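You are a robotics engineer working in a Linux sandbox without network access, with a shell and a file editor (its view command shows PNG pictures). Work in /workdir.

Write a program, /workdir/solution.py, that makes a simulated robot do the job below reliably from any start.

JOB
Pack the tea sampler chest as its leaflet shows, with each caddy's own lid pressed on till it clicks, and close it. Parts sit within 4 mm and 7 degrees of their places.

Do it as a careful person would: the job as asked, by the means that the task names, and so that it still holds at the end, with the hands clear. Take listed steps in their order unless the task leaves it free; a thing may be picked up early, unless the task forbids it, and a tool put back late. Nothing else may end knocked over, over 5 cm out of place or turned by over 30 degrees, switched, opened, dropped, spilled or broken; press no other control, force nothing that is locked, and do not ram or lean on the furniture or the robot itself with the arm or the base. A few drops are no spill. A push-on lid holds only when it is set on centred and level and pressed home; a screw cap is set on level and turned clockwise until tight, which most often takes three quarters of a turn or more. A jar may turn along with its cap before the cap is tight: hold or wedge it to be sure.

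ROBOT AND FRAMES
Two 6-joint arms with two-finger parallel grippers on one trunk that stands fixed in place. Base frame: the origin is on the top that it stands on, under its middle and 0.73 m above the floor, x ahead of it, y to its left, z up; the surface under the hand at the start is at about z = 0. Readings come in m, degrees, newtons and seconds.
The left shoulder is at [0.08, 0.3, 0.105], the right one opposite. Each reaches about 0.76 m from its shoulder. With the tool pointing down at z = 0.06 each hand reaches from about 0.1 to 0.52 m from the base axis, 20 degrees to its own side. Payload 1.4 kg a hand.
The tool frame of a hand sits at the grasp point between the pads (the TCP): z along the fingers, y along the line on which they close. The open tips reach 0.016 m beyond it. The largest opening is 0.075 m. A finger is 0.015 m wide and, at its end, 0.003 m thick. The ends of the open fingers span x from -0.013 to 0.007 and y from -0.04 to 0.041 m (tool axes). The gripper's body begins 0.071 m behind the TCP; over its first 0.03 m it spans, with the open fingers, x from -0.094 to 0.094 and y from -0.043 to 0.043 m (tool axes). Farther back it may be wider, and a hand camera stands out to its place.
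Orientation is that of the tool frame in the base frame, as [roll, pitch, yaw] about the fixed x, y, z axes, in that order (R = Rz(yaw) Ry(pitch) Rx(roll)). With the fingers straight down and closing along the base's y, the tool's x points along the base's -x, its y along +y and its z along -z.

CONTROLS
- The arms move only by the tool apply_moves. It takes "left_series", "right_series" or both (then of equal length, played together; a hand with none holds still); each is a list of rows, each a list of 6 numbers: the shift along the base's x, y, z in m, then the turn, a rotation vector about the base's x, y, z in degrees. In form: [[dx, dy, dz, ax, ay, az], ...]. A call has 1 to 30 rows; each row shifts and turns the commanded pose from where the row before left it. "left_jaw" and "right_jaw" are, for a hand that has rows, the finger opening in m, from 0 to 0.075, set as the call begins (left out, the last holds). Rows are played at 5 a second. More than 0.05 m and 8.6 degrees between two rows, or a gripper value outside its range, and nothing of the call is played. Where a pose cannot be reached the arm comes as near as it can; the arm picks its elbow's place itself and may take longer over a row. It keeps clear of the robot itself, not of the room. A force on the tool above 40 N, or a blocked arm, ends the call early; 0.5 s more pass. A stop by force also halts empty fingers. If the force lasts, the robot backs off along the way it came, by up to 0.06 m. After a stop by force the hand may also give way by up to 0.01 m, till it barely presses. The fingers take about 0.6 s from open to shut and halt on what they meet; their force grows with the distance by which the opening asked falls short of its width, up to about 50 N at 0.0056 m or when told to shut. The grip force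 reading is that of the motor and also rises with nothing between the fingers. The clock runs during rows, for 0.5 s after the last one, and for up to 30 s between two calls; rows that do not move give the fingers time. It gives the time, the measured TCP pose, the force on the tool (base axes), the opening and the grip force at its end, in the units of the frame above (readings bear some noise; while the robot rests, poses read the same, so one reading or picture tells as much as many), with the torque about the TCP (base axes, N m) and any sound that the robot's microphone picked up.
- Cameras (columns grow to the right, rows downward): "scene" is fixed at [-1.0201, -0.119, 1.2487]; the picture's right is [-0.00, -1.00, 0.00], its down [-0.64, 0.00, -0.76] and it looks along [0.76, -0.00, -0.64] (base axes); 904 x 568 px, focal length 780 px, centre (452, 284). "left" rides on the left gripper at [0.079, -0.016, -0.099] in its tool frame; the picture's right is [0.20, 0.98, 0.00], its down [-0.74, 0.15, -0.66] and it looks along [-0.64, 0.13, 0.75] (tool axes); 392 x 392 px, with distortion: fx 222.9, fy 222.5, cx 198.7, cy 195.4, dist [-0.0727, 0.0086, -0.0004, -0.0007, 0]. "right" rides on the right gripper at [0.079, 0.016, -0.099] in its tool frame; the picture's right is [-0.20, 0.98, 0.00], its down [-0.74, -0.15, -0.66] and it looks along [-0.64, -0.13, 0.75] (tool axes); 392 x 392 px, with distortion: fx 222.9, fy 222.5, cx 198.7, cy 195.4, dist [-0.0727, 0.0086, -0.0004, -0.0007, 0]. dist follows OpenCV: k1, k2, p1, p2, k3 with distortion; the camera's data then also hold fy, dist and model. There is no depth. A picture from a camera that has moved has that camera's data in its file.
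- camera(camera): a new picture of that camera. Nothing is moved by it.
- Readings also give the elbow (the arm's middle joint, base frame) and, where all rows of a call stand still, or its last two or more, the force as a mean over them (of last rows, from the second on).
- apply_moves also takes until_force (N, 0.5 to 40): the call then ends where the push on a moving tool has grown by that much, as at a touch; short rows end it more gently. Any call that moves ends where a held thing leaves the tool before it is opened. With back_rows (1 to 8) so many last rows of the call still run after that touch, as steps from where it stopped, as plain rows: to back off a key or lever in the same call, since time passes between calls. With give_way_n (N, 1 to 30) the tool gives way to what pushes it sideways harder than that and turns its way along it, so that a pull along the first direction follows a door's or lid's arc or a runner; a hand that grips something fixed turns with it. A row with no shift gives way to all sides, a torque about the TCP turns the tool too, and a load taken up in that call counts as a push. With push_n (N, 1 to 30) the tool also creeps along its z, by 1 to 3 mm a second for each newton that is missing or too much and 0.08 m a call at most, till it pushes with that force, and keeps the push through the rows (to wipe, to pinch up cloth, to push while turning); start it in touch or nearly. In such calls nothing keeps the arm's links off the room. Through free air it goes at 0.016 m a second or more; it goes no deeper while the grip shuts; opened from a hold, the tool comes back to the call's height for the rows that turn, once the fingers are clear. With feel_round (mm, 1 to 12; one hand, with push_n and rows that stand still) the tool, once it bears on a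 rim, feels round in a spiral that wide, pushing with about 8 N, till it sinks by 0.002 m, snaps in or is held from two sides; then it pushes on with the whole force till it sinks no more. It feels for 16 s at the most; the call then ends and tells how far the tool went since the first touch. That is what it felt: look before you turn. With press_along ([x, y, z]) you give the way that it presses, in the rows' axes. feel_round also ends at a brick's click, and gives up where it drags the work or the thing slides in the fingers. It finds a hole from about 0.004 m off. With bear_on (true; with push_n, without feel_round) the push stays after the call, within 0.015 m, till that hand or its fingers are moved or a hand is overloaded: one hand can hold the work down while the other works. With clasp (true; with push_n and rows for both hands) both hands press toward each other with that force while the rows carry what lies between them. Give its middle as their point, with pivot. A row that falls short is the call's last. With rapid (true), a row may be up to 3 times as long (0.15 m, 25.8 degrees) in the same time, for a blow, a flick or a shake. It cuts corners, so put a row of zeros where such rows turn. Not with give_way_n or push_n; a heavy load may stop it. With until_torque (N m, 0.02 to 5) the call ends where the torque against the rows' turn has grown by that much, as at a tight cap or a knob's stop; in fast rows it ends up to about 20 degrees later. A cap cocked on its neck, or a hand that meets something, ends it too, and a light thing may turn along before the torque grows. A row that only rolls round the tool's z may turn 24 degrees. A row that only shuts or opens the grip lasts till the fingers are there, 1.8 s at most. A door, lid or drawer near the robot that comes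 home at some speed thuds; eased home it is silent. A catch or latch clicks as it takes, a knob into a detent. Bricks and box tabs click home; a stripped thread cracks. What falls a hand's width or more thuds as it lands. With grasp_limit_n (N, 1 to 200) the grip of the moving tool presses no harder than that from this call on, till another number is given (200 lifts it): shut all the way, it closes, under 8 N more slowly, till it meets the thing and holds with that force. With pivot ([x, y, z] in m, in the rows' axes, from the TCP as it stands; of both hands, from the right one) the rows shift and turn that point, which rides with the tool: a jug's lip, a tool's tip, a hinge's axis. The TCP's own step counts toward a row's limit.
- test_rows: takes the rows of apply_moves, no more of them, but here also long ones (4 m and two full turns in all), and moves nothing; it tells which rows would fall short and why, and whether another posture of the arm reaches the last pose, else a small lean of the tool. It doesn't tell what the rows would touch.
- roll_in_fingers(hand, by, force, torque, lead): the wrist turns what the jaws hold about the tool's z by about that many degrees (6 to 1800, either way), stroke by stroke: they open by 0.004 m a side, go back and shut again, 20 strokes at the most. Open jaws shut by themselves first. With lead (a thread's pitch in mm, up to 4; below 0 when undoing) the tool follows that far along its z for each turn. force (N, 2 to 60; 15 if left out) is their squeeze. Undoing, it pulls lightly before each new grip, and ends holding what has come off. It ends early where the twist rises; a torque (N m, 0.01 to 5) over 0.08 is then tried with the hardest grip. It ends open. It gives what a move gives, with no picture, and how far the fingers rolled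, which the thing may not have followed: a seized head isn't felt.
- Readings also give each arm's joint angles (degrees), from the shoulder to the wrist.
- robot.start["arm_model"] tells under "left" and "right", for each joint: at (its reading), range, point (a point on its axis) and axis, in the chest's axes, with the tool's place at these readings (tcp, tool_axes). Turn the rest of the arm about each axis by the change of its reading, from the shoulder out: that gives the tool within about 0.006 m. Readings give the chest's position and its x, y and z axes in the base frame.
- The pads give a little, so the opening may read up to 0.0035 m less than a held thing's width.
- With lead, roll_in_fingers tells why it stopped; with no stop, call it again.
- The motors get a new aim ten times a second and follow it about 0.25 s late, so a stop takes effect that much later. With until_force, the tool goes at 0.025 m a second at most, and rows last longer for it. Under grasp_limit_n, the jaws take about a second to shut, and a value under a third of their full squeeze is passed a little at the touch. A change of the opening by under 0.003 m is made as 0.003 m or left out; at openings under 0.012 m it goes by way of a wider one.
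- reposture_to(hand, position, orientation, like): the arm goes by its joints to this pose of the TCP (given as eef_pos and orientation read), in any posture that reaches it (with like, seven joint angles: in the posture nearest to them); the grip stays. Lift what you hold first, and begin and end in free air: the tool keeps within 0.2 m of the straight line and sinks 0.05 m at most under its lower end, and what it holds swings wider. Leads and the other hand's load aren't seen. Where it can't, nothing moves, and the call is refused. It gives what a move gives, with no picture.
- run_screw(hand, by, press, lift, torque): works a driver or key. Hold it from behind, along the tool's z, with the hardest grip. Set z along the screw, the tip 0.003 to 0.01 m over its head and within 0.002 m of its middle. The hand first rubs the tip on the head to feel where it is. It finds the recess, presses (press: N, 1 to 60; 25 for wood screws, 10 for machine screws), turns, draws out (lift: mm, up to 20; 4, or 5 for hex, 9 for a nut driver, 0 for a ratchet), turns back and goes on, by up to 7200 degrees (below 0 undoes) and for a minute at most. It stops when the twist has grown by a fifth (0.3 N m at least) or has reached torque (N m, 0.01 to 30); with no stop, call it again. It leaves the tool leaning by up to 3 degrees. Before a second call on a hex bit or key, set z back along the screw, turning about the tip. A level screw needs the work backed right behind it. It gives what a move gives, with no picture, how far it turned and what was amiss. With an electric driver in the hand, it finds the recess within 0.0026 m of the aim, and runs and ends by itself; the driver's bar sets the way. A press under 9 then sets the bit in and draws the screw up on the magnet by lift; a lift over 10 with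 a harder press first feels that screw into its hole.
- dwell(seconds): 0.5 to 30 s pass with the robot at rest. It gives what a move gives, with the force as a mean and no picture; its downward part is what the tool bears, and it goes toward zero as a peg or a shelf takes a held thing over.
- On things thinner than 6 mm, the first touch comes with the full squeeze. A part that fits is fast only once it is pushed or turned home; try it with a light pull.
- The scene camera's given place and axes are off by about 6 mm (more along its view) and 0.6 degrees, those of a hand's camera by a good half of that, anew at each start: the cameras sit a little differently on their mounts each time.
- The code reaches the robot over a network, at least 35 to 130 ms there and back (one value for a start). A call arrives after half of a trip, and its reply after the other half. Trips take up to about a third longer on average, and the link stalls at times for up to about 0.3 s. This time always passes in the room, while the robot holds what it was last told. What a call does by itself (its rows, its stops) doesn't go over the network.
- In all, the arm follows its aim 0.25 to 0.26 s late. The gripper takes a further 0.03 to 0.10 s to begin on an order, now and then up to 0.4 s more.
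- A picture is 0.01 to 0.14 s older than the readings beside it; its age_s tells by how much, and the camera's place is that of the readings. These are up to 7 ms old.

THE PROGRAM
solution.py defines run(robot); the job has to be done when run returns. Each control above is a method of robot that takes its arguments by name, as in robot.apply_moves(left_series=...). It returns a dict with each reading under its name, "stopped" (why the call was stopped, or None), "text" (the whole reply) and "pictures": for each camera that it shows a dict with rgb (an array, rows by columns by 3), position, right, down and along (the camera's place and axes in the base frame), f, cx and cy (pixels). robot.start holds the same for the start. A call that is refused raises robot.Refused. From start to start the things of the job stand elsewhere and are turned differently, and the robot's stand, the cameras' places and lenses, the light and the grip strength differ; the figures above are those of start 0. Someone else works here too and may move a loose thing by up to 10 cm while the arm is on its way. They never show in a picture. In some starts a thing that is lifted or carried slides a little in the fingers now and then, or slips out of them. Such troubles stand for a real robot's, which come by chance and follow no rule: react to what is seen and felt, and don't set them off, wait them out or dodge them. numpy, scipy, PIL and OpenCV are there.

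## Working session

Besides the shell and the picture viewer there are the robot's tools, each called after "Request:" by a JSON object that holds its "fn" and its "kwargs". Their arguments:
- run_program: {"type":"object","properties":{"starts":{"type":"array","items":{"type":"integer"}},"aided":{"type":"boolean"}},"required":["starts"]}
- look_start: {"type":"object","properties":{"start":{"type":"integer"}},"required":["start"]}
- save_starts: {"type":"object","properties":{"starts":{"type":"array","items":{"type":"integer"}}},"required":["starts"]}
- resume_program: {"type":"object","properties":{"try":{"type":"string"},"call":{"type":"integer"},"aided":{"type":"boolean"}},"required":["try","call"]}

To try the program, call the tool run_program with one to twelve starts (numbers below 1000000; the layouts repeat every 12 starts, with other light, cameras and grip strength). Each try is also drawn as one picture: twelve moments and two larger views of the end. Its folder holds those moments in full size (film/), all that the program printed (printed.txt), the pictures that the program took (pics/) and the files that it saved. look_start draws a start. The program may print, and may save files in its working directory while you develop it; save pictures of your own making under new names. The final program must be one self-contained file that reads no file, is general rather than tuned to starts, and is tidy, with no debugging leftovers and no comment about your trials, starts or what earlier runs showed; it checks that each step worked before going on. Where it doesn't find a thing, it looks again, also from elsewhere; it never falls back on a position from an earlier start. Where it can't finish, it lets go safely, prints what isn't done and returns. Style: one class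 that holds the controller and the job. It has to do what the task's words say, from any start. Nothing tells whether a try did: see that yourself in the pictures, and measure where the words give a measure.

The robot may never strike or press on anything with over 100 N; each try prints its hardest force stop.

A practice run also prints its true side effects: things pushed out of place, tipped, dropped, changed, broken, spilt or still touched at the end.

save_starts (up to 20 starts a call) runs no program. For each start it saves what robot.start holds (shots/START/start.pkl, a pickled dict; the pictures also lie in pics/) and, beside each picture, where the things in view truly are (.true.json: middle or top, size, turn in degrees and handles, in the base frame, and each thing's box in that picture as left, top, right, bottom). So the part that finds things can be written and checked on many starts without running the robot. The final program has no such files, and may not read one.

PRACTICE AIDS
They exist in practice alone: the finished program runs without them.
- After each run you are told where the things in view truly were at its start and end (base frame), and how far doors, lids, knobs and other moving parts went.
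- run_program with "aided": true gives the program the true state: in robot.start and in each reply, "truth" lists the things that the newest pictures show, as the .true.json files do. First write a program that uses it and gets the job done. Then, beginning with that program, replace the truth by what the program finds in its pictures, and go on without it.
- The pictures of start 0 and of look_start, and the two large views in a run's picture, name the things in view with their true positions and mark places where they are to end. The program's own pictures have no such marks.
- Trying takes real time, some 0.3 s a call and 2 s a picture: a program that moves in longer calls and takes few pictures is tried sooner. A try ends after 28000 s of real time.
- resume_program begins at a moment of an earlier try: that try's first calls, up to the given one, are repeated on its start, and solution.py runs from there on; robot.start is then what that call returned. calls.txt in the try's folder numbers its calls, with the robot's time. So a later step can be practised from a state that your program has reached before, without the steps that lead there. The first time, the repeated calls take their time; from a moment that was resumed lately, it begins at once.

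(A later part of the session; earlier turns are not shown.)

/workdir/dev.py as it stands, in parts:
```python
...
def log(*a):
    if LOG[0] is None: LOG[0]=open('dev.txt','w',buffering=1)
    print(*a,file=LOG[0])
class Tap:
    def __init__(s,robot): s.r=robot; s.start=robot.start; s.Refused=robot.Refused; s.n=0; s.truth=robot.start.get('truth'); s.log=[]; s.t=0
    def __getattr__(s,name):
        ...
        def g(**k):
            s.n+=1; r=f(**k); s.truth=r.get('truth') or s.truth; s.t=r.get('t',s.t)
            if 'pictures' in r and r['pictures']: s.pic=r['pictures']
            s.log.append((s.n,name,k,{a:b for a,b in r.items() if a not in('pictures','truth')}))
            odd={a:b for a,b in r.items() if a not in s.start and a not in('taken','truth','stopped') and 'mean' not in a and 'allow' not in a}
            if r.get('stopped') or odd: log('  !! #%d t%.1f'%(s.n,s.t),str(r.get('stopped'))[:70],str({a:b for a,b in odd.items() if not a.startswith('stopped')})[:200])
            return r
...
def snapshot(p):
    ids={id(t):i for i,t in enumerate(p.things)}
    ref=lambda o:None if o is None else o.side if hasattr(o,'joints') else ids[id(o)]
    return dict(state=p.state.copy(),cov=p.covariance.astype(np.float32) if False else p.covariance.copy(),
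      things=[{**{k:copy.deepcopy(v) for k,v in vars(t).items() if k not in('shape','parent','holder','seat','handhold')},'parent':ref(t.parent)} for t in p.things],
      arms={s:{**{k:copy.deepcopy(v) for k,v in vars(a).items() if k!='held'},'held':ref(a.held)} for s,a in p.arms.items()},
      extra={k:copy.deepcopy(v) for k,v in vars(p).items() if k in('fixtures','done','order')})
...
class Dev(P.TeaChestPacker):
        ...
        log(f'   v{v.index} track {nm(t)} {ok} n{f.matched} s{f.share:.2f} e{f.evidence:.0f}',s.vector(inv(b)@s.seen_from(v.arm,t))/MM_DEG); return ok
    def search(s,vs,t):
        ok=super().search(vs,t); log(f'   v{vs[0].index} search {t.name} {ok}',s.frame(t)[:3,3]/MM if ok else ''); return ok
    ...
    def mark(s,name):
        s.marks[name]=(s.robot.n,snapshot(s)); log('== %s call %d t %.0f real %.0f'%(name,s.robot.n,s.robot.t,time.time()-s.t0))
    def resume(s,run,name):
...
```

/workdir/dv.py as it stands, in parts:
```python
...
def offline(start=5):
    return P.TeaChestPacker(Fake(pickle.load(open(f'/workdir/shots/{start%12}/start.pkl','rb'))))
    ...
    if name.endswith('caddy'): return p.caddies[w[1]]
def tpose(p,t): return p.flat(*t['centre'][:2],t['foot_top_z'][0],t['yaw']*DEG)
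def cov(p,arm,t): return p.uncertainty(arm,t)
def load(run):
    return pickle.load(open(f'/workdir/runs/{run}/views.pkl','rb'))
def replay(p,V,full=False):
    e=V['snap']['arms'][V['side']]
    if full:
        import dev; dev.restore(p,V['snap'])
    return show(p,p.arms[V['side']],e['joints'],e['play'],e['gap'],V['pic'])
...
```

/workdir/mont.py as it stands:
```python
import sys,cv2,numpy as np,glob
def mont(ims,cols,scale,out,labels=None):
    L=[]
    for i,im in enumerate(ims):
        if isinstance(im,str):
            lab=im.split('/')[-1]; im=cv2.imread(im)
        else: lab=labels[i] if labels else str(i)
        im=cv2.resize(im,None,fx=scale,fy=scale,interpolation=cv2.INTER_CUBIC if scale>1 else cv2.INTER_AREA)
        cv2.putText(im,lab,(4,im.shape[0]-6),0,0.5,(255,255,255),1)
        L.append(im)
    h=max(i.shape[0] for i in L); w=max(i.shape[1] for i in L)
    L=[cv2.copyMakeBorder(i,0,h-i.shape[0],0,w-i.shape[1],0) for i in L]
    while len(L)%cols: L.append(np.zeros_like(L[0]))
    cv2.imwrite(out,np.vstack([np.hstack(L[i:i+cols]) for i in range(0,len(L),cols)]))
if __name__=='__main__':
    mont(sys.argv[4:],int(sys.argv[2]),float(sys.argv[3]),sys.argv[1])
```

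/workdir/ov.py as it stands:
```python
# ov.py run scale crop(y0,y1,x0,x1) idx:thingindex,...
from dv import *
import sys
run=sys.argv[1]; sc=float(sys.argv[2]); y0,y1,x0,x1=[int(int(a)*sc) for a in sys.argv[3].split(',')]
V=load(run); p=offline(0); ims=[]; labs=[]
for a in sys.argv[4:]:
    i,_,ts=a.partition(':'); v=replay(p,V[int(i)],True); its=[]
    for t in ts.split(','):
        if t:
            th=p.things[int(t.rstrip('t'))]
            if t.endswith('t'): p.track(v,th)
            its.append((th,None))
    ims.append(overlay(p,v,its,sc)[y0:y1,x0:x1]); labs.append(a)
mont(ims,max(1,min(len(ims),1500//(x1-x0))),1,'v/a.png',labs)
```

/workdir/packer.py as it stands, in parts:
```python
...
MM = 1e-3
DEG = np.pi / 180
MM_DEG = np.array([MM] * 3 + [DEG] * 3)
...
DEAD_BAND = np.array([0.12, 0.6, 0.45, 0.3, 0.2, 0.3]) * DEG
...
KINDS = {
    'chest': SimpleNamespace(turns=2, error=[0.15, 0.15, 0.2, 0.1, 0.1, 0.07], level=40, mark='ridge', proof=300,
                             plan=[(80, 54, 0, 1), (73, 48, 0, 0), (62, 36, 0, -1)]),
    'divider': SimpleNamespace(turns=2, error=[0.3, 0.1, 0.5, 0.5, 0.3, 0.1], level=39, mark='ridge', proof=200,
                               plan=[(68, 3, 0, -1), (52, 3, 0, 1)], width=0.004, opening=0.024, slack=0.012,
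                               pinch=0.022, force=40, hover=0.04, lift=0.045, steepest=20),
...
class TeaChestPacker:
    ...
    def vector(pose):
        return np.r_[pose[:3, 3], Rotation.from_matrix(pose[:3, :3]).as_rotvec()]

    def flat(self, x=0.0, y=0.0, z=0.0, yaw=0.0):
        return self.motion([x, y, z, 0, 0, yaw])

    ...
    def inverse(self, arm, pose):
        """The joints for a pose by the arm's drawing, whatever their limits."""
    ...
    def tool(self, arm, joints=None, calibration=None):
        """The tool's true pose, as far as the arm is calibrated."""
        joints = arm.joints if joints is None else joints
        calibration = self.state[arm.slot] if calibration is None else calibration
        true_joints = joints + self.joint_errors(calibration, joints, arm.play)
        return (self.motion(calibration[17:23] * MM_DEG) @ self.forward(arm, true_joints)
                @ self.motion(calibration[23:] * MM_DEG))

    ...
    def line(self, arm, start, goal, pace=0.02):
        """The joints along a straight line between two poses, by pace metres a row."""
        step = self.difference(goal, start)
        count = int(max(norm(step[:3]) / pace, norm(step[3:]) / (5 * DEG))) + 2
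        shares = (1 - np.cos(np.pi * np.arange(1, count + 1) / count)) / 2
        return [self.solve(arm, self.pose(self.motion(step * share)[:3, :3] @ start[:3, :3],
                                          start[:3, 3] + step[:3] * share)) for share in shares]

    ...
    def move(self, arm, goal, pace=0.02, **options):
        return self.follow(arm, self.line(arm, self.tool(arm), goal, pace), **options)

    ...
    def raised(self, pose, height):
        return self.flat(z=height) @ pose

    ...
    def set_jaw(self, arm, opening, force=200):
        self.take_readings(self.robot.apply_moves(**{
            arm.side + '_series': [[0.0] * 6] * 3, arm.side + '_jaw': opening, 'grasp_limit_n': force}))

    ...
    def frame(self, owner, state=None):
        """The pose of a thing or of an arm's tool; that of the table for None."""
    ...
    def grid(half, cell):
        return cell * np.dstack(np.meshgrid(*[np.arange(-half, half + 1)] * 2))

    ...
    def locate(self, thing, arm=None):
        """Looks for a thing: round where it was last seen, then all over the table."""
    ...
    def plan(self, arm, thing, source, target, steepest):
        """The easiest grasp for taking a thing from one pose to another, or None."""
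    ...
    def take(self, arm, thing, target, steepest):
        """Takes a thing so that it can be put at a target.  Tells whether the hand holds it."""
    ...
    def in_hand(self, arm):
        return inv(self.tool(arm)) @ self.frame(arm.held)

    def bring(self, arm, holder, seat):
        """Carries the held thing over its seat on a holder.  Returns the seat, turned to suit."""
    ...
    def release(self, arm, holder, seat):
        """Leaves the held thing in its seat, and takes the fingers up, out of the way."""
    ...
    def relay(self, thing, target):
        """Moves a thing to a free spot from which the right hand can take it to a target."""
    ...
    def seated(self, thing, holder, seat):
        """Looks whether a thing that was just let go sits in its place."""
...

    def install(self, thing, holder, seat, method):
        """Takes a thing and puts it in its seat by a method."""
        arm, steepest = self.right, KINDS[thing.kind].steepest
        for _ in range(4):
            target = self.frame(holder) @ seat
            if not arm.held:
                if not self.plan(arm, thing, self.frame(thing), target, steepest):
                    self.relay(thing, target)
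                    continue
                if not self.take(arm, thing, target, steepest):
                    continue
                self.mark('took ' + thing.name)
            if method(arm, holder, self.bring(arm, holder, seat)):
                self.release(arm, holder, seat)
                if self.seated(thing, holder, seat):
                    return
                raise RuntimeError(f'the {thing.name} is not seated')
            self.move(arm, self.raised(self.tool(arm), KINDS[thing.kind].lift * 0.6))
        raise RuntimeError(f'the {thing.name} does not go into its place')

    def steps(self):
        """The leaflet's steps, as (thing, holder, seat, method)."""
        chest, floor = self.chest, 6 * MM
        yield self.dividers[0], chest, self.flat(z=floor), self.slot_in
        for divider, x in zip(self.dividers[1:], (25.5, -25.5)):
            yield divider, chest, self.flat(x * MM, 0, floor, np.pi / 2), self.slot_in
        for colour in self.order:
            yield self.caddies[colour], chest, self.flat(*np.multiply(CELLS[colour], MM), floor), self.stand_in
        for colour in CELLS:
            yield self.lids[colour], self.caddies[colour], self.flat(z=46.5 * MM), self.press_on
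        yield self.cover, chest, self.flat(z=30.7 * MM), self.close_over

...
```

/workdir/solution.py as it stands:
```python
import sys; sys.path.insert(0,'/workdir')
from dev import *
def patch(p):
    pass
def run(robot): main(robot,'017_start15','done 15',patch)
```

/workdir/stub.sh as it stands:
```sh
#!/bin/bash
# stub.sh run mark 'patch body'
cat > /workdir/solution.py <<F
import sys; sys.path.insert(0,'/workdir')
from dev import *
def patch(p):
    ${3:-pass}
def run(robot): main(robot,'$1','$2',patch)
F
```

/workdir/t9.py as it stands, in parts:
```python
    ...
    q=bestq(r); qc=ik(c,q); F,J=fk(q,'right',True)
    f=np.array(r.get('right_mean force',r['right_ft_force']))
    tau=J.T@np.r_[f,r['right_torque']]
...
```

```bash
cd /workdir && cut -c1-120 runs/018_start15/dev.txt | grep -v "n0 s" | head -50
```

```text
  plan right chest lid (35, 23)
  plan right chest lid (35, 23)
   v0 track chest lid True n280 s0.66 e851 [-0.4  0.   0.6  0.1  0.1 -0. ]
   v1 track chest lid True n236 s0.58 e898 [-0.1  0.   0.5  0.  -0.   0. ]
   #341 jaw 0 -> 11.5 48.1
== took chest lid call 342 t 619 real 16
   v2 track chest lid True n300 s0.87 e1645 [-0.1  0.   0.4 -0.1 -0.   0.1]
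   v2 track chest False n80 s0.45 e213 [ 0.  0.  0. -0.  0.  0.]
   v2 track yellow lid True n39 s0.59 e88 [ 0.3  0.2 -0.2 -0.   0.1 -0. ]
   v2 track green lid True n46 s0.70 e90 [-0.3 -0.1 -0.2  0.   0.1 -0. ]
   v2 track purple lid False n18 s0.91 e69 [ 0. -0.  0.  0. -0.  0.]
   v2 track black lid False n16 s0.75 e32 [ 0.  0.  0. -0.  0.  0.]
   #345 to [ 0.  0. 40.] -> [-0.7 -0.5 39.1 -0.2  0.1  0.5] F [ 0.4  0.  -0.5]
   v3 track chest lid True n300 s0.86 e1673 [-0.  0.  0. -0.  0.  0.]
   v3 track chest True n74 s0.58 e148 [ 1.1 -0.8 -0.  -0.3 -0.  -0.1]
   v3 track yellow lid True n38 s0.51 e65 [-0.1  0.1 -0.1 -0.   0.   0. ]
   v3 track green lid True n47 s0.77 e112 [-0.1 -0.  -0.1  0.   0.  -0. ]
   v3 track purple lid True n24 s0.82 e73 [-0.8  0.   0.1  0.1 -0.1  0. ]
   v3 track black lid True n24 s0.85 e61 [ 0.2  0.2 -0.1  0.   0.   0. ]
   #347 to [ 0.  0. 15.] -> [-1.3 -0.1 13.  -0.3  0.5 -0. ] F [-0.4 -0.6  0.1]
   v4 track chest lid True n230 s0.72 e1252 [-0.  0.  0. -0. -0. -0.]
   v4 track chest False n21 s0.50 e-18 [ 0. -0.  0. -0.  0.  0.]
   v4 track red lid True n25 s0.63 e61 [ 0.4  0.5 -0.2 -0.   0.1 -0. ]
   v4 track yellow lid False n29 s0.37 e-95 [ 0. -0.  0.  0. -0. -0.]
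   v4 track green lid True n37 s0.58 e-27 [-0.1 -0.   0.  -0.1 -0.1 -0. ]
   v4 track blue lid False n11 s0.59 e9 [-0.  0.  0.  0.  0. -0.]
   v4 track purple lid False n21 s0.34 e-50 [ 0.  0.  0. -0. -0. -0.]
   v4 track black lid False n19 s0.62 e-14 [ 0.  0.  0.  0. -0.  0.]
   #349 to [0. 0. 2.] -> [-1.5 -1.3  1.2 -0.1  0.1  0. ] F [ 0.6  0.3 -1. ]
   #350 to [ 0.  0. -5.] -> [-1.2 -0.7 -0.8 -0.2  0.1  0.5] F [-1.1  1.6  6.7]
   #352 jaw 27 -> 26.6 0.0
   v5 track chest lid True n262 s0.86 e1196 [-1.7 -0.2 -0.1 -0.2  0.4  0.4]
== done 16 call 354 t 641 real 64
```

```bash
cd /workdir && python - <<'E'
s=open('packer.py').read()
old=s[s.index("    def install(self"):s.index("    def steps(self)")]
new='''    def attempt(self, thing, holder, seat, method):
        """One try at taking a thing and putting it in its seat.  Tells whether it sits there."""
        arm, kind, target = self.right, KINDS[thing.kind], self.frame(holder) @ seat
        if not arm.held:
            if not self.plan(arm, thing, self.frame(thing), target, kind.steepest):
                self.relay(thing, target)
                return False
            if not self.take(arm, thing, target, kind.steepest):
                return False
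            self.mark('took ' + thing.name)
        if not method(arm, holder, self.bring(arm, holder, seat)):
            self.move(arm, self.raised(self.tool(arm), kind.lift * 0.6))
            return False
        self.release(arm, holder, seat)
        if not self.seated(thing, holder, seat):
            raise RuntimeError(f'the {thing.name} is not seated')
        return True

    def install(self, thing, holder, seat, method):
        """Puts a thing in its seat by a method, and fetches it again if it is lost on the way."""
        for _ in range(7):
            try:
                if self.attempt(thing, holder, seat, method):
                    return
            except LookupError as loss:
                print(loss)
                self.mark('lost ' + thing.name)
                arm = self.left if self.right.parked else self.right
                self.set_jaw(arm, 0.07)
                self.locate(thing, arm)
        raise RuntimeError(f'the {thing.name} does not go into its place')

'''
s=s.replace(old,new)
s=s.replace("self.flat(z=30.7 * MM), self.close_over","self.flat(z=30 * MM), self.close_over")
open('packer.py','w').write(s)
s=open('dev.py').read()
s=s.replace("s.n+=1; r=f(**k);","s.n+=1; t0=time.time(); r=f(**k); s.spent[name]=s.spent.get(name,0)+time.time()-t0;")
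s=s.replace("s.log=[]; s.t=0","s.log=[]; s.t=0; s.spent={}")
s=s.replace("time.time()-s.t0))","time.time()-s.t0),{k:round(v) for k,v in s.robot.spent.items()})")
s=s.replace("""        s.marks[name]=(s.robot.n,snapshot(s));""","""        while name in s.marks: name+='+'
        s.marks[name]=(s.robot.n,snapshot(s));""")
s=s.replace("""    def search(s,vs,t):""","""    def locate(s,t,arm=None):
        log('  locate',t.name); n=len(s.views); s.limit=n+(8 if s.done else 40)
        try: super().locate(t,arm)
        finally: s.limit=1e9
    def look_from(s,*a):
        if len(s.views)>getattr(s,'limit',1e9): raise RuntimeError('locate limit')
        return super().look_from(*a)
    def search(s,vs,t):""")
open('dev.py','w').write(s)
E
./stub.sh x x
```

```text
(no output)
```

Request:
{"fn": "run_program", "kwargs": {"starts": [24,25,26,27], "aided": true}}

```text
start 24: the program ran to its end; ended at 330 s after 169 calls; force stops 0; side effects: none; picture: runs/019_start24/film.png
truly, at the start (base frame, m): sampler chest middle [0.371, -0.062, 0.02], turned -41.0 degrees; long divider middle [0.165, -0.124, 0.022], turned -34.0 degrees; short divider middle [0.129, -0.179, 0.022], turned -34.0 degrees; short divider middle [0.147, -0.152, 0.022], turned -34.0 degrees; small red caddy middle [0.266, 0.162, 0.028], turned -49.0 degrees; small yellow caddy middle [0.19, -0.031, 0.028], turned -11.0 degrees; small green caddy middle [0.294, 0.274, 0.028], turned -24.0 degrees; small blue caddy middle [0.111, 0.056, 0.028], turned -30.0 degrees; small purple caddy middle [0.352, 0.111, 0.028], turned -18.0 degrees; small black caddy middle [0.198, 0.104, 0.028], turned -68.0 degrees; glazed chest lid middle [0.554, -0.183, 0.033], turned -46.0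 degrees; red caddy lid middle [0.345, -0.343, 0.007], turned -75.0 degrees; yellow caddy lid middle [0.483, -0.359, 0.007], turned -24.0 degrees; green caddy lid middle [0.387, -0.244, 0.007], turned -30.0 degrees; blue caddy lid middle [0.495, -0.269, 0.007], turned -34.0 degrees; purple caddy lid middle [0.42, -0.307, 0.007], turned -62.0 degrees
truly, at the end (base frame, m): sampler chest middle [0.37, -0.063, 0.02], turned -41.0 degrees; long divider middle [0.37, -0.062, 0.023], turned -41.0 degrees; short divider middle [0.389, -0.079, 0.023], turned -131.0 degrees; short divider middle [0.35, -0.046, 0.023], turned -131.0 degrees; small red caddy middle [0.24, 0.076, 0.028], turned -46.0 degrees; small yellow caddy middle [0.386, -0.044, 0.034], turned -41.0 degrees; small green caddy middle [0.294, 0.274, 0.028], turned -24.0 degrees; small blue caddy middle [0.315, -0.047, 0.034], turned 138.0 degrees; small purple caddy middle [0.352, 0.111, 0.028], turned -18.0 degrees; small black caddy middle [0.391, -0.115, 0.034], turned -131.0 degrees; glazed chest lid middle [0.554, -0.183, 0.033], turned -46.0 degrees; red caddy lid middle [0.345, -0.343, 0.007], turned -75.0 degrees; yellow caddy lid middle [0.483, -0.359, 0.007], turned -24.0 degrees; green caddy lid middle [0.387, -0.244, 0.007], turned -30.0 degrees; blue caddy lid middle [0.495, -0.269, 0.007], turned -34.0 degrees; purple caddy lid middle [0.42, -0.307, 0.007], turned -62.0 degrees
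FAILED the red caddy is out of reach

start 25: the program crashed; ended at 375 s after 184 calls; force stops 0; side effects: none; picture: runs/019_start25/film.png
truly, at the start (base frame, m): sampler chest middle [0.338, -0.225, 0.02], turned -34.0 degrees; long divider middle [0.135, -0.098, 0.022], turned -20.0 degrees; short divider middle [0.113, -0.16, 0.022], turned -20.0 degrees; short divider middle [0.124, -0.129, 0.022], turned -20.0 degrees; small red caddy middle [0.283, 0.019, 0.028], turned -53.0 degrees; small yellow caddy middle [0.266, -0.093, 0.028], turned -12.0 degrees; small green caddy middle [0.262, 0.113, 0.028], turned -23.0 degrees; small blue caddy middle [0.163, 0.075, 0.028], turned -67.0 degrees; small purple caddy middle [0.403, -0.096, 0.028], turned -25.0 degrees; small black caddy middle [0.207, -0.018, 0.028], turned -30.0 degrees; glazed chest lid middle [0.577, -0.327, 0.033], turned -47.0 degrees; red caddy lid middle [0.386, -0.559, 0.007], turned -17.0 degrees; yellow caddy lid middle [0.483, -0.501, 0.007], turned -23.0 degrees; green caddy lid middle [0.308, -0.437, 0.007], turned -20.0 degrees; blue caddy lid middle [0.472, -0.397, 0.007], turned -53.0 degrees; purple caddy lid middle [0.402, -0.464, 0.007], turned -52.0 degrees
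truly, at the end (base frame, m): sampler chest middle [0.335, -0.224, 0.02], turned -35.0 degrees; long divider middle [0.336, -0.224, 0.023], turned 145.0 degrees; short divider middle [0.357, -0.239, 0.023], turned -125.0 degrees; short divider middle [0.314, -0.209, 0.023], turned 55.0 degrees; small red caddy middle [0.309, -0.174, 0.034], turned -125.0 degrees; small yellow caddy middle [0.351, -0.205, 0.034], turned -35.0 degrees; small green caddy middle [0.262, 0.113, 0.028], turned -23.0 degrees; small blue caddy middle [0.277, -0.215, 0.034], turned -35.0 degrees; small purple caddy middle [0.319, -0.245, 0.034], turned 55.0 degrees; small black caddy middle [0.365, -0.274, 0.034], turned -125.0 degrees; glazed chest lid middle [0.577, -0.327, 0.033], turned -47.0 degrees; red caddy lid middle [0.386, -0.559, 0.007], turned -17.0 degrees; yellow caddy lid middle [0.483, -0.501, 0.007], turned -23.0 degrees; green caddy lid middle [0.308, -0.437, 0.007], turned -20.0 degrees; blue caddy lid middle [0.472, -0.397, 0.007], turned -53.0 degrees; purple caddy lid middle [0.402, -0.464, 0.007], turned -52.0 degrees
Traceback (most recent call last):
  File "solution.py", line 5, in run
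    def run(robot): main(robot,'x','x',patch)
                    ~~~~^^^^^^^^^^^^^^^^^^^^^
  File "/workdir/dev.py", line 87, in main
    p.pack(); print('DONE')
    ~~~~~~^^
  File "/workdir/packer.py", line 1293, in pack
    self.install(*step)
    ~~~~~~~~~~~~^^^^^^^
  File "/workdir/packer.py", line 1263, in install
    if self.attempt(thing, holder, seat, method):
       ~~~~~~~~~~~~^^^^^^^^^^^^^^^^^^^^^^^^^^^^^
  File "/workdir/packer.py", line 1246, in attempt
    self.relay(thing, target)
    ~~~~~~~~~~^^^^^^^^^^^^^^^
  File "/workdir/dev.py", line 65, in relay
    try: super().relay(t,*a)
         ~~~~~~~~~~~~~^^^^^^
  File "/workdir/packer.py", line 1227, in relay
    if self.take(arm, thing, spot, 45):
       ~~~~~~~~~^^^^^^^^^^^^^^^^^^^^^^
  File "/workdir/packer.py", line 1070, in take
    self.travel(arm, hover, **{arm.side + '_jaw': kind.opening})
    ~~~~~~~~~~~^^^^^^^^^^^^^^^^^^^^^^^^^^^^^^^^^^^^^^^^^^^^^^^^^
  File "/workdir/packer.py", line 358, in travel
    swing = max(swings, key=lambda swing: min(
  File "/workdir/packer.py", line 358, in <lambda>
    swing = max(swings, key=lambda swing: min(
                                          ~~~^
TypeError: 'float' object is not iterable

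start 26: the program ran to its end; ended at 591 s after 308 calls; force stops 0; side effects: chest yellow lid is still touched; picture: runs/019_start26/film.png
truly, at the start (base frame, m): sampler chest middle [0.345, -0.195, 0.02], turned -52.0 degrees; long divider middle [0.145, -0.108, 0.022], turned -41.0 degrees; short divider middle [0.102, -0.158, 0.022], turned -41.0 degrees; short divider middle [0.124, -0.133, 0.022], turned -41.0 degrees; small red caddy middle [0.249, 0.012, 0.028], turned -47.0 degrees; small yellow caddy middle [0.242, -0.088, 0.028], turned -44.0 degrees; small green caddy middle [0.102, 0.07, 0.028], turned -69.0 degrees; small blue caddy middle [0.196, 0.062, 0.028], turned -54.0 degrees; small purple caddy middle [0.349, -0.026, 0.028], turned -67.0 degrees; small black caddy middle [0.175, -0.02, 0.028], turned -50.0 degrees; glazed chest lid middle [0.621, -0.347, 0.033], turned -57.0 degrees; red caddy lid middle [0.429, -0.553, 0.007], turned -20.0 degrees; yellow caddy lid middle [0.531, -0.471, 0.007], turned -46.0 degrees; green caddy lid middle [0.257, -0.411, 0.007], turned -22.0 degrees; blue caddy lid middle [0.491, -0.405, 0.007], turned -17.0 degrees; purple caddy lid middle [0.355, -0.45, 0.007], turned -28.0 degrees
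truly, at the end (base frame, m): sampler chest middle [0.344, -0.196, 0.02], turned -53.0 degrees; long divider middle [0.344, -0.197, 0.023], turned 127.0 degrees; short divider middle [0.36, -0.217, 0.023], turned -143.0 degrees; short divider middle [0.329, -0.176, 0.023], turned -143.0 degrees; small red caddy middle [0.332, -0.141, 0.034], turned -143.0 degrees; small yellow caddy middle [0.363, -0.181, 0.034], turned -53.0 degrees; small green caddy middle [0.396, -0.22, 0.034], turned 127.0 degrees; small blue caddy middle [0.292, -0.17, 0.034], turned -53.0 degrees; small purple caddy middle [0.324, -0.212, 0.034], turned 37.0 degrees; small black caddy middle [0.355, -0.254, 0.034], turned -53.0 degrees; glazed chest lid middle [0.621, -0.347, 0.033], turned -57.0 degrees; red caddy lid middle [0.332, -0.141, 0.059], turned -29.0 degrees; yellow caddy lid middle [0.363, -0.181, 0.079], turned -9.0 degrees; green caddy lid middle [0.257, -0.411, 0.007], turned -22.0 degrees; blue caddy lid middle [0.491, -0.405, 0.007], turned -17.0 degrees; purple caddy lid middle [0.355, -0.45, 0.007], turned -28.0 degrees
FAILED the yellow lid does not go into its place

start 27: the program ran to its end; ended at 595 s after 322 calls; force stops 0; side effects: none; picture: runs/019_start27/film.png
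truly, at the start (base frame, m): sampler chest middle [0.312, -0.278, 0.02], turned -34.0 degrees; long divider middle [0.153, -0.137, 0.022], turned -51.0 degrees; short divider middle [0.102, -0.179, 0.022], turned -51.0 degrees; short divider middle [0.127, -0.158, 0.022], turned -51.0 degrees; small red caddy middle [0.251, 0.024, 0.028], turned -50.0 degrees; small yellow caddy middle [0.283, -0.102, 0.028], turned -56.0 degrees; small green caddy middle [0.187, 0.094, 0.028], turned -25.0 degrees; small blue caddy middle [0.132, -0.012, 0.028], turned -26.0 degrees; small purple caddy middle [0.329, -0.041, 0.028], turned -64.0 degrees; small black caddy middle [0.209, -0.062, 0.028], turned -47.0 degrees; glazed chest lid middle [0.61, -0.311, 0.033], turned -38.0 degrees; red caddy lid middle [0.353, -0.554, 0.007], turned -38.0 degrees; yellow caddy lid middle [0.55, -0.501, 0.007], turned -69.0 degrees; green caddy lid middle [0.253, -0.416, 0.007], turned -64.0 degrees; blue caddy lid middle [0.489, -0.416, 0.007], turned -46.0 degrees; purple caddy lid middle [0.448, -0.463, 0.007], turned -69.0 degrees
truly, at the end (base frame, m): sampler chest middle [0.31, -0.28, 0.02], turned -34.0 degrees; long divider middle [0.31, -0.28, 0.023], turned 146.0 degrees; short divider middle [0.331, -0.294, 0.023], turned -124.0 degrees; short divider middle [0.289, -0.266, 0.023], turned -123.0 degrees; small red caddy middle [0.281, -0.229, 0.034], turned -123.0 degrees; small yellow caddy middle [0.324, -0.26, 0.034], turned -34.0 degrees; small green caddy middle [0.367, -0.287, 0.034], turned -34.0 degrees; small blue caddy middle [0.254, -0.274, 0.034], turned -123.0 degrees; small purple caddy middle [0.296, -0.301, 0.034], turned 147.0 degrees; small black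 caddy middle [0.337, -0.329, 0.034], turned -124.0 degrees; glazed chest lid middle [0.61, -0.311, 0.033], turned -38.0 degrees; red caddy lid middle [0.281, -0.229, 0.059], turned 20.0 degrees; yellow caddy lid middle [0.324, -0.26, 0.059], turned -44.0 degrees; green caddy lid middle [0.367, -0.287, 0.059], turned -23.0 degrees; blue caddy lid middle [0.254, -0.274, 0.059], turned -78.0 degrees; purple caddy lid middle [0.296, -0.301, 0.059], turned -72.0 degrees
FAILED the black lid is not seated
```

```bash
cd /workdir; grep -h "==" runs/019_start27/dev.txt | tail -2; for s in 24 25 26 27; do echo "--- $s"; grep -n '!!\|FAIL\|locate\|relay\|None' runs/019_start$s/dev.txt | grep -v "'snap'" | cut -c1-170 | head -20; done; echo; sed -n '/took yellow lid/,$p' runs/019_start26/dev.txt | cut -c1-120 | head -36; tail -14 runs/019_start27/dev.txt | cut -c1-120
```

```text
== done 14 call 302 t 566 real 1127 {'camera': 96, 'apply_moves': 948}
== took black lid call 310 t 577 real 1144 {'camera': 99, 'apply_moves': 963}
--- 24
9:  locate chest
139:  plan right red caddy None
140:  relay red caddy
148:  plan right red caddy None
149:  relay red caddy
150:FAILED the red caddy is out of reach
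--- 25
9:  locate chest
171:  plan right green caddy None
172:  relay green caddy
--- 26
9:  locate chest
314:FAILED the yellow lid does not go into its place
--- 27
9:  locate chest
321:FAILED the black lid is not seated

== took yellow lid call 224 t 452 real 870 {'camera': 78, 'apply_moves': 715}
   v67 track yellow lid True n50 s0.70 e222 [-0.1 -0.   0.1 -0.  -0.1  0. ]
   v67 track chest True n199 s0.86 e1097 [ 0.4  0.1 -0.2 -0.1 -0.  -0. ]
   v67 track yellow caddy False n21 s0.35 e38 [-0.  0.  0.  0. -0.  0.]
   #227 to [ 0.  0. 13.] -> [-5.2 -0.6  8.5 -0.   0.7 -0.1] F [-1.1 -0.6 -0.6]
   v68 track yellow lid True n50 s0.69 e213 [-0.1  0.   0.1 -0.  -0.  -0. ]
   v68 track chest True n193 s0.85 e1115 [ 0.3 -0.   0.1 -0.  -0.  -0. ]
   v68 track yellow caddy False n10 s0.34 e8 [ 0.  0. -0.  0. -0.  0.]
   #229 to [ 0.  0. -1.] -> [-3.2 -0.6  7.  -0.2 -0.3  0.3] F [-1.7 -0.9  9. ]
   #230 push 8 -> [-3.1 -1.8  5.4 -0.  -0.2  0.1] F [-0.5  0.6 13.6]
   #231 push 13 -> [-2.6 -1.9  1.7 -0.5 -0.2  0. ] F [-0.8 -1.9 16. ]
   #232 push 19 -> [-2.3 -1.1  0.1 -0.3 -0.1  0. ] F [ 0.3  0.2 22.1]
   #233 push 26 -> [-3.1 -2.  -5.6 -0.6  0.9  0.1] F [ 1.  -0.6 25.8]
   #234 push 33 -> [-2.5 -1.4 -8.4 -0.4  1.1 -0.1] F [ 1.7 -0.6 31.8]
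   #235 to [ 0.  0. -2.] -> [ 2.1  0.   0.2  0.1 -0.7 -0. ] F [ 2.  -1.  -0.5]
   v69 track yellow lid True n49 s0.69 e220 [ 0.2 -0.   0.6 -0.  -0.9  0. ]
   v69 track chest True n195 s0.75 e1021 [ 0.1  0.4  0.1  0.   0.  -0. ]
   v69 track yellow caddy True n33 s0.60 e85 [ 0.3 -0.2 -0.   0.   0.   0.5]
   #239 to [ 0.  0. 13.] -> [-1.3 -0.  10.5 -0.1  0.3  0.4] F [-1.4 -1.1 -0.7]
   v70 track yellow lid True n55 s0.81 e281 [ 0.2 -0.   0.3 -0.  -0.7  0. ]
   v70 track chest True n189 s0.86 e1083 [-0.2  0.1  0.3 -0.   0.  -0. ]
   v70 track yellow caddy False n12 s0.30 e-0 [ 0.  0.  0.  0.  0. -0.]
   #241 to [ 0.  0. -1.] -> [ 0.  -0.1 -0.2  0.   0.1 -0. ] F [-0.9  0.3  2.2]
   #242 push 8 -> [-0.6 -0.1 -1.3  0.   0.3 -0.1] F [ 0.4 -0.9  9.7]
   #243 push 13 -> [-0.9 -0.3 -1.8  0.   0.4 -0. ] F [ 0.4 -0.4 14. ]
   #244 push 19 -> [-1.3 -0.4 -2.4 -0.   0.5 -0.1] F [-1.2  0.1 20.1]
   #245 push 26 -> [-3.3 -1.2 -6.1 -0.3  1.1 -0.1] F [ 1.2 -0.2 25.5]
   #246 push 33 -> [-3.9 -1.5 -8.1 -0.4  1.5  0. ] F [ 0.4  0.7 30.7]
   #247 to [ 0.  0. -2.] -> [ 1.  -0.   0.2  0.1 -0.4 -0.1] F [-1.1 -0.3 -0.4]
   v71 track yellow lid True n49 s0.68 e223 [ 0.1 -0.   0.2 -0.  -0.5  0. ]
   v71 track chest True n174 s0.64 e655 [ 0.2  0.1 -0.2  0.1 -0.   0. ]
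   v71 track yellow caddy True n36 s0.79 e136 [ 0.2  0.1 -0.1  0.  -0.   0. ]
   #251 to [ 0.  0. 13.] -> [-1.3  0.1 11.6  0.   0.2 -0.1] F [1.1 0.4 0.6]
   v72 track yellow lid True n57 s0.83 e311 [ 0.1 -0.   0.1 -0.  -0.5  0. ]
   v72 track chest True n178 s0.78 e958 [-0.2 -0.  -0.1 -0.   0.1 -0. ]
   v72 track yellow caddy False n17 s0.55 e24 [ 0.  0.  0.  0. -0. -0.]
   v88 track black caddy True n38 s0.68 e100 [-0.1 -1.2  0.2  0.  -0.  -0.3]
   #313 to [ 0.  0. 13.] -> [-1.2  0.3 12.4 -0.1  0.2  0.5] F [0.4 0.1 0.9]
   v89 track black lid True n38 s0.60 e-14 [ 0.2 -0.  -0.   0.   0.   0. ]
   v89 track chest True n214 s0.74 e949 [-0.   0.1 -0.1  0.1  0.   0. ]
   v89 track black caddy False n15 s0.61 e7 [ 0.  0.  0. -0. -0.  0.]
   #315 to [ 0.  0. -1.] -> [ 0.8  0.2  0.2 -0.2 -0.   0. ] F [1.  0.6 2.6]
   #316 push 8 -> [ 0.4 -0.4 -1.1 -0.2  0.1 -0.1] F [0.4 0.  9.3]
  !! #317 t589.2 None {'heard': 'snap'}
   #317 push 13 -> [ 0.5 -1.1 -2.4 -0.2  0.  -0.2] F [ 0.8  0.8 13.1]
   #318 to [ 0.  0. -2.] -> [-0.2 -0.6 -0.4 -0.  -0.3 -0.1] F [ 0.7 -1.2 -0.1]
   #320 jaw 45 -> 44.9 0.1
   v90 track chest True n266 s0.71 e1070 [-0.4  0.1  0.3  0.   0.1  0.1]
   v90 track black lid False n48 s0.51 e12 [ 0. -0.  0. -0. -0.  0.]
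FAILED the black lid is not seated
```

```bash
cd /workdir && python - <<'E'
from dv import *
V=load('019_start26'); p=offline(0)
for i in range(64,len(V)):
    v=replay(p,V[i],True); l=p.lids['yellow']; c=p.caddies['yellow']
    T={t['name']:t for t in V[i]['truth']}
    a,b=T.get('yellow caddy lid'),T.get('small yellow caddy')
    print(i,V[i]['by'][-1],'est',(p.vector(inv(p.frame(c))@p.frame(l))/MM_DEG).round(1),'true',a and (np.subtract(a['centre'],b['centre'] if b else 0)*1000).round(),a and a['tilt'],a and a['foot_top_z'],b and b['tilt'], 'hand',(p.vector(p.in_hand(p.right))[:3]/MM).round(1) if p.right.held else '')
L=pickle.load(open('runs/019_start26/log.pkl','rb'))
for n,name,k,r in L:
    if 224<=n<=229 and name!='camera': print(n,len(k['right_series']),r['right_joint angles'],r['right_eef_pos'],r['right_ft_force'])
print(V[67]['snap']['arms']['right']['bias']/DEG,V[68]['snap']['arms']['right']['bias']/DEG,V[67]['snap']['arms']['right']['heading'],V[68]['snap']['arms']['right']['heading'])
E
python ov.py 019_start26 3 100,260,110,270 68:11,5 69:11,5 70:11,5 72:11,5 76:11,5 80:11,5
```

```text
64 seated est [ -43.2 -336.3   -7.     0.     0.2  -38.1] true [ 167. -288.  -27.] 0 [0.0, 0.014] 0 hand 
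65 take est [ -43.2 -336.4   -7.     0.     0.2  -38.1] true [ 167. -288.  -27.] 0 [0.0, 0.014] 0 hand 
66 take est [ -43.  -334.5   -6.8   -0.     0.2  -38.2] true [ 167. -288.  -27.] 0 [0.0, 0.014] 0 hand 
67 bring est [ -4.1  -2.1  67.3   0.3   0.2 -15.6] true [-5. -3. 47.] 0 [0.074, 0.088] 0 hand [ 2.9  0.  18.6]
68 recheck est [ -5.2   0.8  55.    0.1   0.8 -15.2] true [-7. -1. 34.] 0 [0.061, 0.075] 0 hand [ 2.9 -0.  18.5]
69 bring est [  0.5  -0.2  74.6  -0.1  -0.2 -15.1] true [-1.  0. 56.] 7 [0.08, 0.1] 0 hand [ 3.  -0.  18.4]
70 recheck est [ -1.1   0.2  57.   -0.1   0.3 -14.6] true [-2. -1. 37.] 5 [0.062, 0.081] 0 hand [ 2.7 -0.  17.9]
71 bring est [  0.8  -0.6  74.   -0.    0.  -14.9] true [ 0.  0. 55.] 5 [0.08, 0.098] 0 hand [ 2.4 -0.1 17.7]
72 recheck est [ -1.2   0.3  58.1   0.1   0.2 -15.1] true [-2. -1. 39.] 5 [0.064, 0.081] 0 hand [ 2.3 -0.1 17.5]
73 bring est [ -1.   -0.4  74.7   0.1  -0.  -15. ] true [-2. -1. 55.] 4 [0.08, 0.097] 0 hand [ 2.1 -0.1 17.5]
74 recheck est [ -0.8  -0.2  59.3  -0.    0.1 -15.2] true [-1. -1. 40.] 4 [0.065, 0.082] 0 hand [ 2.1 -0.1 17.4]
75 bring est [  1.3   1.2  75.5  -0.   -0.3 -14.6] true [-1.  1. 55.] 4 [0.081, 0.098] 0 hand [ 2.  -0.1 17.3]
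76 recheck est [ -1.1   0.6  57.7   0.2   0.4 -15.2] true [-2.  0. 38.] 3 [0.064, 0.08] 0 hand [ 2.  -0.1 17.3]
77 bring est [  1.3  -0.5  75.4   0.    0.  -15. ] true [ 0.  0. 56.] 3 [0.081, 0.098] 0 hand [ 2.  -0.1 17.2]
78 recheck est [ -1.1  -0.2  58.9  -0.    0.2 -15.1] true [-2. -1. 39.] 3 [0.065, 0.081] 0 hand [ 2.  -0.1 17.2]
79 bring est [  0.9   0.   74.7   0.1  -0.1 -15.1] true [-1.  1. 55.] 3 [0.08, 0.097] 0 hand [ 1.9 -0.1 17.2]
80 recheck est [ -0.7  -0.3  61.   -0.1   0.2 -14.6] true [-2.  0. 41.] 3 [0.067, 0.083] 0 hand [ 1.9 -0.1 17.2]
224 5 [-19.6, 54.9, 0.0, 42.1, 68.6, 90.3, -2.9] [0.5333, -0.472, 0.043] [2.6, -0.3, 0.0]
225 21 [21.1, 7.3, 0.0, 104.0, 54.3, 90.6, 0.1] [0.3594, -0.1861, 0.0895] [0.5, 0.7, -0.2]
227 5 [21.7, 8.1, 0.0, 106.0, 52.3, 90.9, 0.2] [0.3575, -0.1844, 0.0771] [-1.1, -0.6, -0.6]
229 12 [21.7, 7.6, 0.0, 107.0, 50.7, 91.0, -0.2] [0.3594, -0.1838, 0.0756] [-1.7, -0.9, 9.0]
[ 0.2 -0.9  2.  -0.9  0.1  0. ] [ 0.2 -0.8  1.4 -0.8  0.2  0.1] [ 1.  1.  1. -1. -1. -1.] [ 1.  1.  1. -1. -1. -1.]
```

View /workdir/v/a.png

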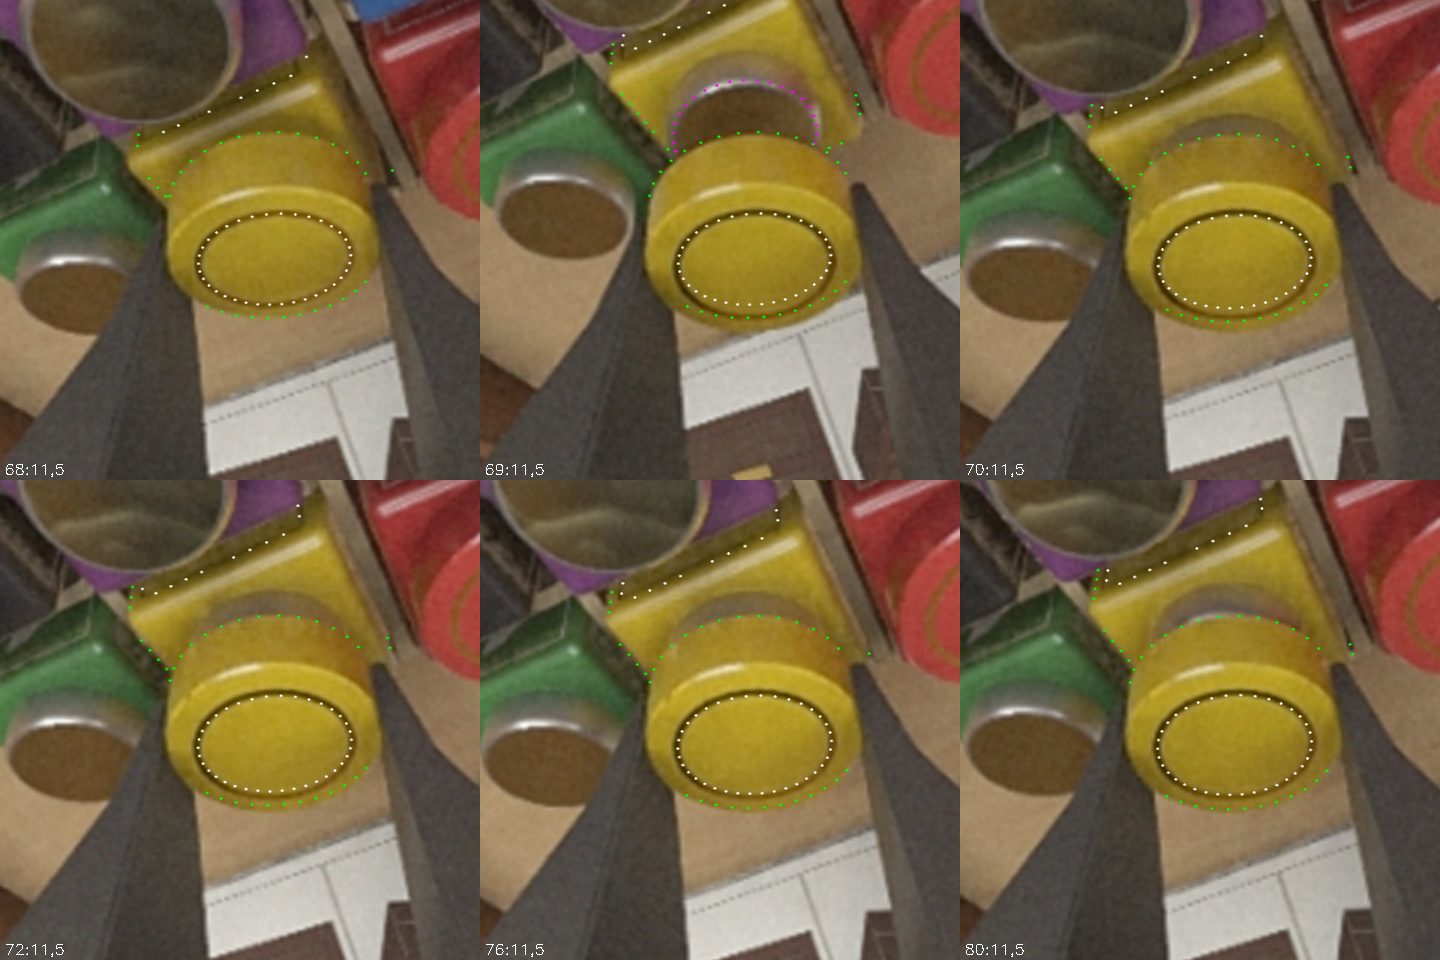

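```bash
cd /workdir && cat > t36.py <<'E'
from dv import *
import sys
p=offline(0)
for run in sys.argv[1:]:
    V=load(run); print(run)
    for i,x in enumerate(V):
        a=x['snap']['arms']['right']
        if x['side']=='right' and i%1==0 and (i>=56 and i<72):
            print(i,x['by'][-1][:6].ljust(6),(a['joints']/DEG).round(0),(a['bias']/DEG).round(1),a['heading'].astype(int),((p.inverse(p.right,a['command'])-a['joints'])/DEG).round(1))
E
python t36.py 019_start26
```

```text
019_start26
56 take   [  37.   27.   89.   65.   -1. -105.] [ 0.2 -0.3  0.4 -0.2  0.   0.1] [ 1  1  1 -1 -1 -1] [ 0.4  0.5  0.5 -0.3 -0.2 -0.2]
57 bring  [21. 10. 94. 75. -1. 15.] [-0.  -0.5  0.4 -0.2  0.3  0. ] [-1 -1  1 -1 -1  1] [-0.3 -0.9  0.9 -0.4  0.2  0.4]
58 rechec [ 21.  11. 100.  70.  -1.  15.] [-0.2 -0.4  0.   0.1  0.4  0.1] [-1  1  1 -1  1  1] [-0.4  0.3  0.2  0.1  0.6  0.4]
59 seated [21. 12. 97. 72. -1. 16.] [-0.2 -0.4  0.3  0.   0.4 -0. ] [ 1 -1 -1  1 -1  1] [-0.1 -1.  -0.   0.2  0.2  0.2]
60 take   [-29.  49.  50.  81.  -1.  58.] [-0.3 -0.4  0.8 -0.3  0.2  0.1] [-1  1 -1  1  1  1] [-0.5  0.1  0.7 -0.1  0.3  0.6]
61 take   [-29.  49.  59.  72.  -1.  58.] [-0.1 -0.5  0.6 -0.2  0.2 -0.1] [ 1  1  1 -1 -1  1] [ 0.1  0.2  1.  -0.5 -0.1 -0. ]
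62 bring  [29. 20. 87. 73. -1. -8.] [ 0.1 -0.9  1.1 -0.4  0.1 -0.1] [ 1  1  1 -1  1 -1] [ 0.4 -0.4  1.7 -0.9  0.3 -0.4]
63 rechec [29. 20. 91. 70. -1. -8.] [ 0.2 -0.6  0.7 -0.3  0.2 -0. ] [ 1 -1  1 -1 -1  1] [ 0.4 -1.1  0.9 -0.5  0.1  0.4]
64 seated [29. 20. 86. 74. -1. -7.] [ 0.3 -0.7  0.6 -0.2  0.2 -0. ] [ 1 -1 -1  1  1 -1] [ 0.4 -1.3  0.1  0.1  0.4 -0.3]
65 take   [-19.  54.  40.  70.  -0.   3.] [-0.  -0.4  0.8 -0.3  0.2  0. ] [-1  1  1 -1  1  1] [-0.3  0.5  1.3 -0.7  0.4  0.3]
66 take   [-19.  54.  50.  62.  -0.   3.] [-0.2 -0.8  2.  -1.3  0.3  0.1] [-1 -1  1 -1  1  1] [-0.4 -1.6  2.8 -2.   0.5  0.3]
67 bring  [ 21.   7. 104.  54.  -1.  -0.] [ 0.2 -0.9  2.  -0.9  0.1  0. ] [ 1  1  1 -1 -1 -1] [ 0.6 -0.2  1.  -0.3 -0.2 -0.3]
68 rechec [ 22.   8. 106.  52.  -1.  -0.] [ 0.2 -0.8  1.4 -0.8  0.2  0.1] [ 1  1  1 -1 -1 -1] [ 0.4 -0.1  1.2 -1.  -0.  -0.2]
69 bring  [ 22.   8. 102.  56.  -1.  -0.] [ 0.3 -0.8  1.3 -0.6  0.1  0.1] [ 1 -1 -1  1 -1 -1] [ 0.3 -1.3  0.8 -0.2 -0.1 -0.2]
70 rechec [ 22.  10. 104.  53.  -1.   1.] [ 0.2 -0.9  1.  -0.5  0.1 -0.1] [-1  1  1 -1  1  1] [ 0.  -0.3  1.3 -0.7  0.3  0. ]
71 bring  [ 22.  10. 100.  58.  -1.   0.] [ 0.3 -0.8  0.9 -0.3  0.1 -0.2] [ 1  1 -1  1 -1  1] [ 0.5 -0.3  0.5  0.1 -0.1  0. ]
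```

```bash
cd /workdir && cat > t37.py <<'E'
from dv import *
import sys
import matplotlib; matplotlib.use('Agg'); import matplotlib.pyplot as plt
p=offline(0); fig,ax=plt.subplots(4,5,figsize=(15,9))
for r,run in enumerate(sys.argv[1:]):
    V=load(run); R=[]; last=''
    for i,x in enumerate(V):
        a=x['snap']['arms']['right']; by=x['by'][-1]
        if x['side']=='right' and (by in('look_from','bring','recheck','seated') or by=='take' and last!='take'):
            lag=(p.inverse(p.right,a['command'])-a['joints']-a['heading']*DEAD_BAND)/DEG
            R.append(np.r_[np.hypot(*(a['command'][:2,3]-p.right.foot)),lag,a['heading'],by in('recheck','seated'),i])
        last=by
    R=np.array(R)
    for j in range(5): ax[r,j].scatter(R[:,0],R[:,1+j],c=R[:,7+j],s=12+20*R[:,13],cmap='coolwarm'); ax[r,j].set_ylim(-2,2); ax[r,j].grid()
plt.tight_layout(); plt.savefig('v/a.png',dpi=80)
E
python t37.py 019_start2{4,5,6,7} 2>&1 | tail -3
```

```text
    import matplotlib; matplotlib.use('Agg'); import matplotlib.pyplot as plt
    ^^^^^^^^^^^^^^^^^
ModuleNotFoundError: No module named 'matplotlib'
```

```bash
cd /workdir && cat > t37.py <<'E'
from dv import *
import sys
p=offline(0); im=np.full((4*200,5*280,3),255,np.uint8)
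for r,run in enumerate(sys.argv[1:]):
    V=load(run); R=[]; last=''
    for i,x in enumerate(V):
        a=x['snap']['arms']['right']; by=x['by'][-1]
        if x['side']=='right' and (by in('look_from','bring','recheck','seated') or by=='take' and last!='take'):
            lag=(p.inverse(p.right,a['command'])-a['joints']-a['heading']*DEAD_BAND)/DEG
            R.append(np.r_[np.hypot(*(a['command'][:2,3]-p.right.foot)),lag,a['heading'],by in('recheck','seated'),i])
        last=by
    R=np.array(R)
    for j in range(5):
        o=np.array([j*280,r*200+100])
        for k in(-1,0,1): cv2.line(im,tuple(o+[5,-k*50]),tuple(o+[270,-k*50]),(200,200,200) if k else (0,0,0))
        for q in R: cv2.circle(im,tuple((o+[(q[0]-.1)*550,-np.clip(q[1+j],-1.9,1.9)*50]).astype(int)),2+int(q[13]),(0,0,255) if q[7+j]>0 else (255,0,0),1 if q[13] else -1)
    print(run,R[:,1:7].mean(0),R[:,1:7].std(0))
cv2.imwrite('v/a.png',im)
E
python t37.py 019_start2{4,5,6,7} 2>&1 | tail -4
```

```text
019_start24 [-0.04 -0.24  0.03  0.03  0.04  0.1 ] [0.16 0.38 0.59 0.48 0.17 0.26]
019_start25 [ 0.18 -0.4   0.52 -0.27 -0.02 -0.09] [0.2  0.26 0.54 0.34 0.19 0.23]
019_start26 [ 0.12 -0.41  0.3  -0.07  0.06 -0.  ] [0.23 0.33 0.44 0.27 0.16 0.24]
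019_start27 [ 0.21  0.16 -0.42  0.14 -0.03 -0.05] [0.28 0.36 0.52 0.34 0.2  0.36]
```

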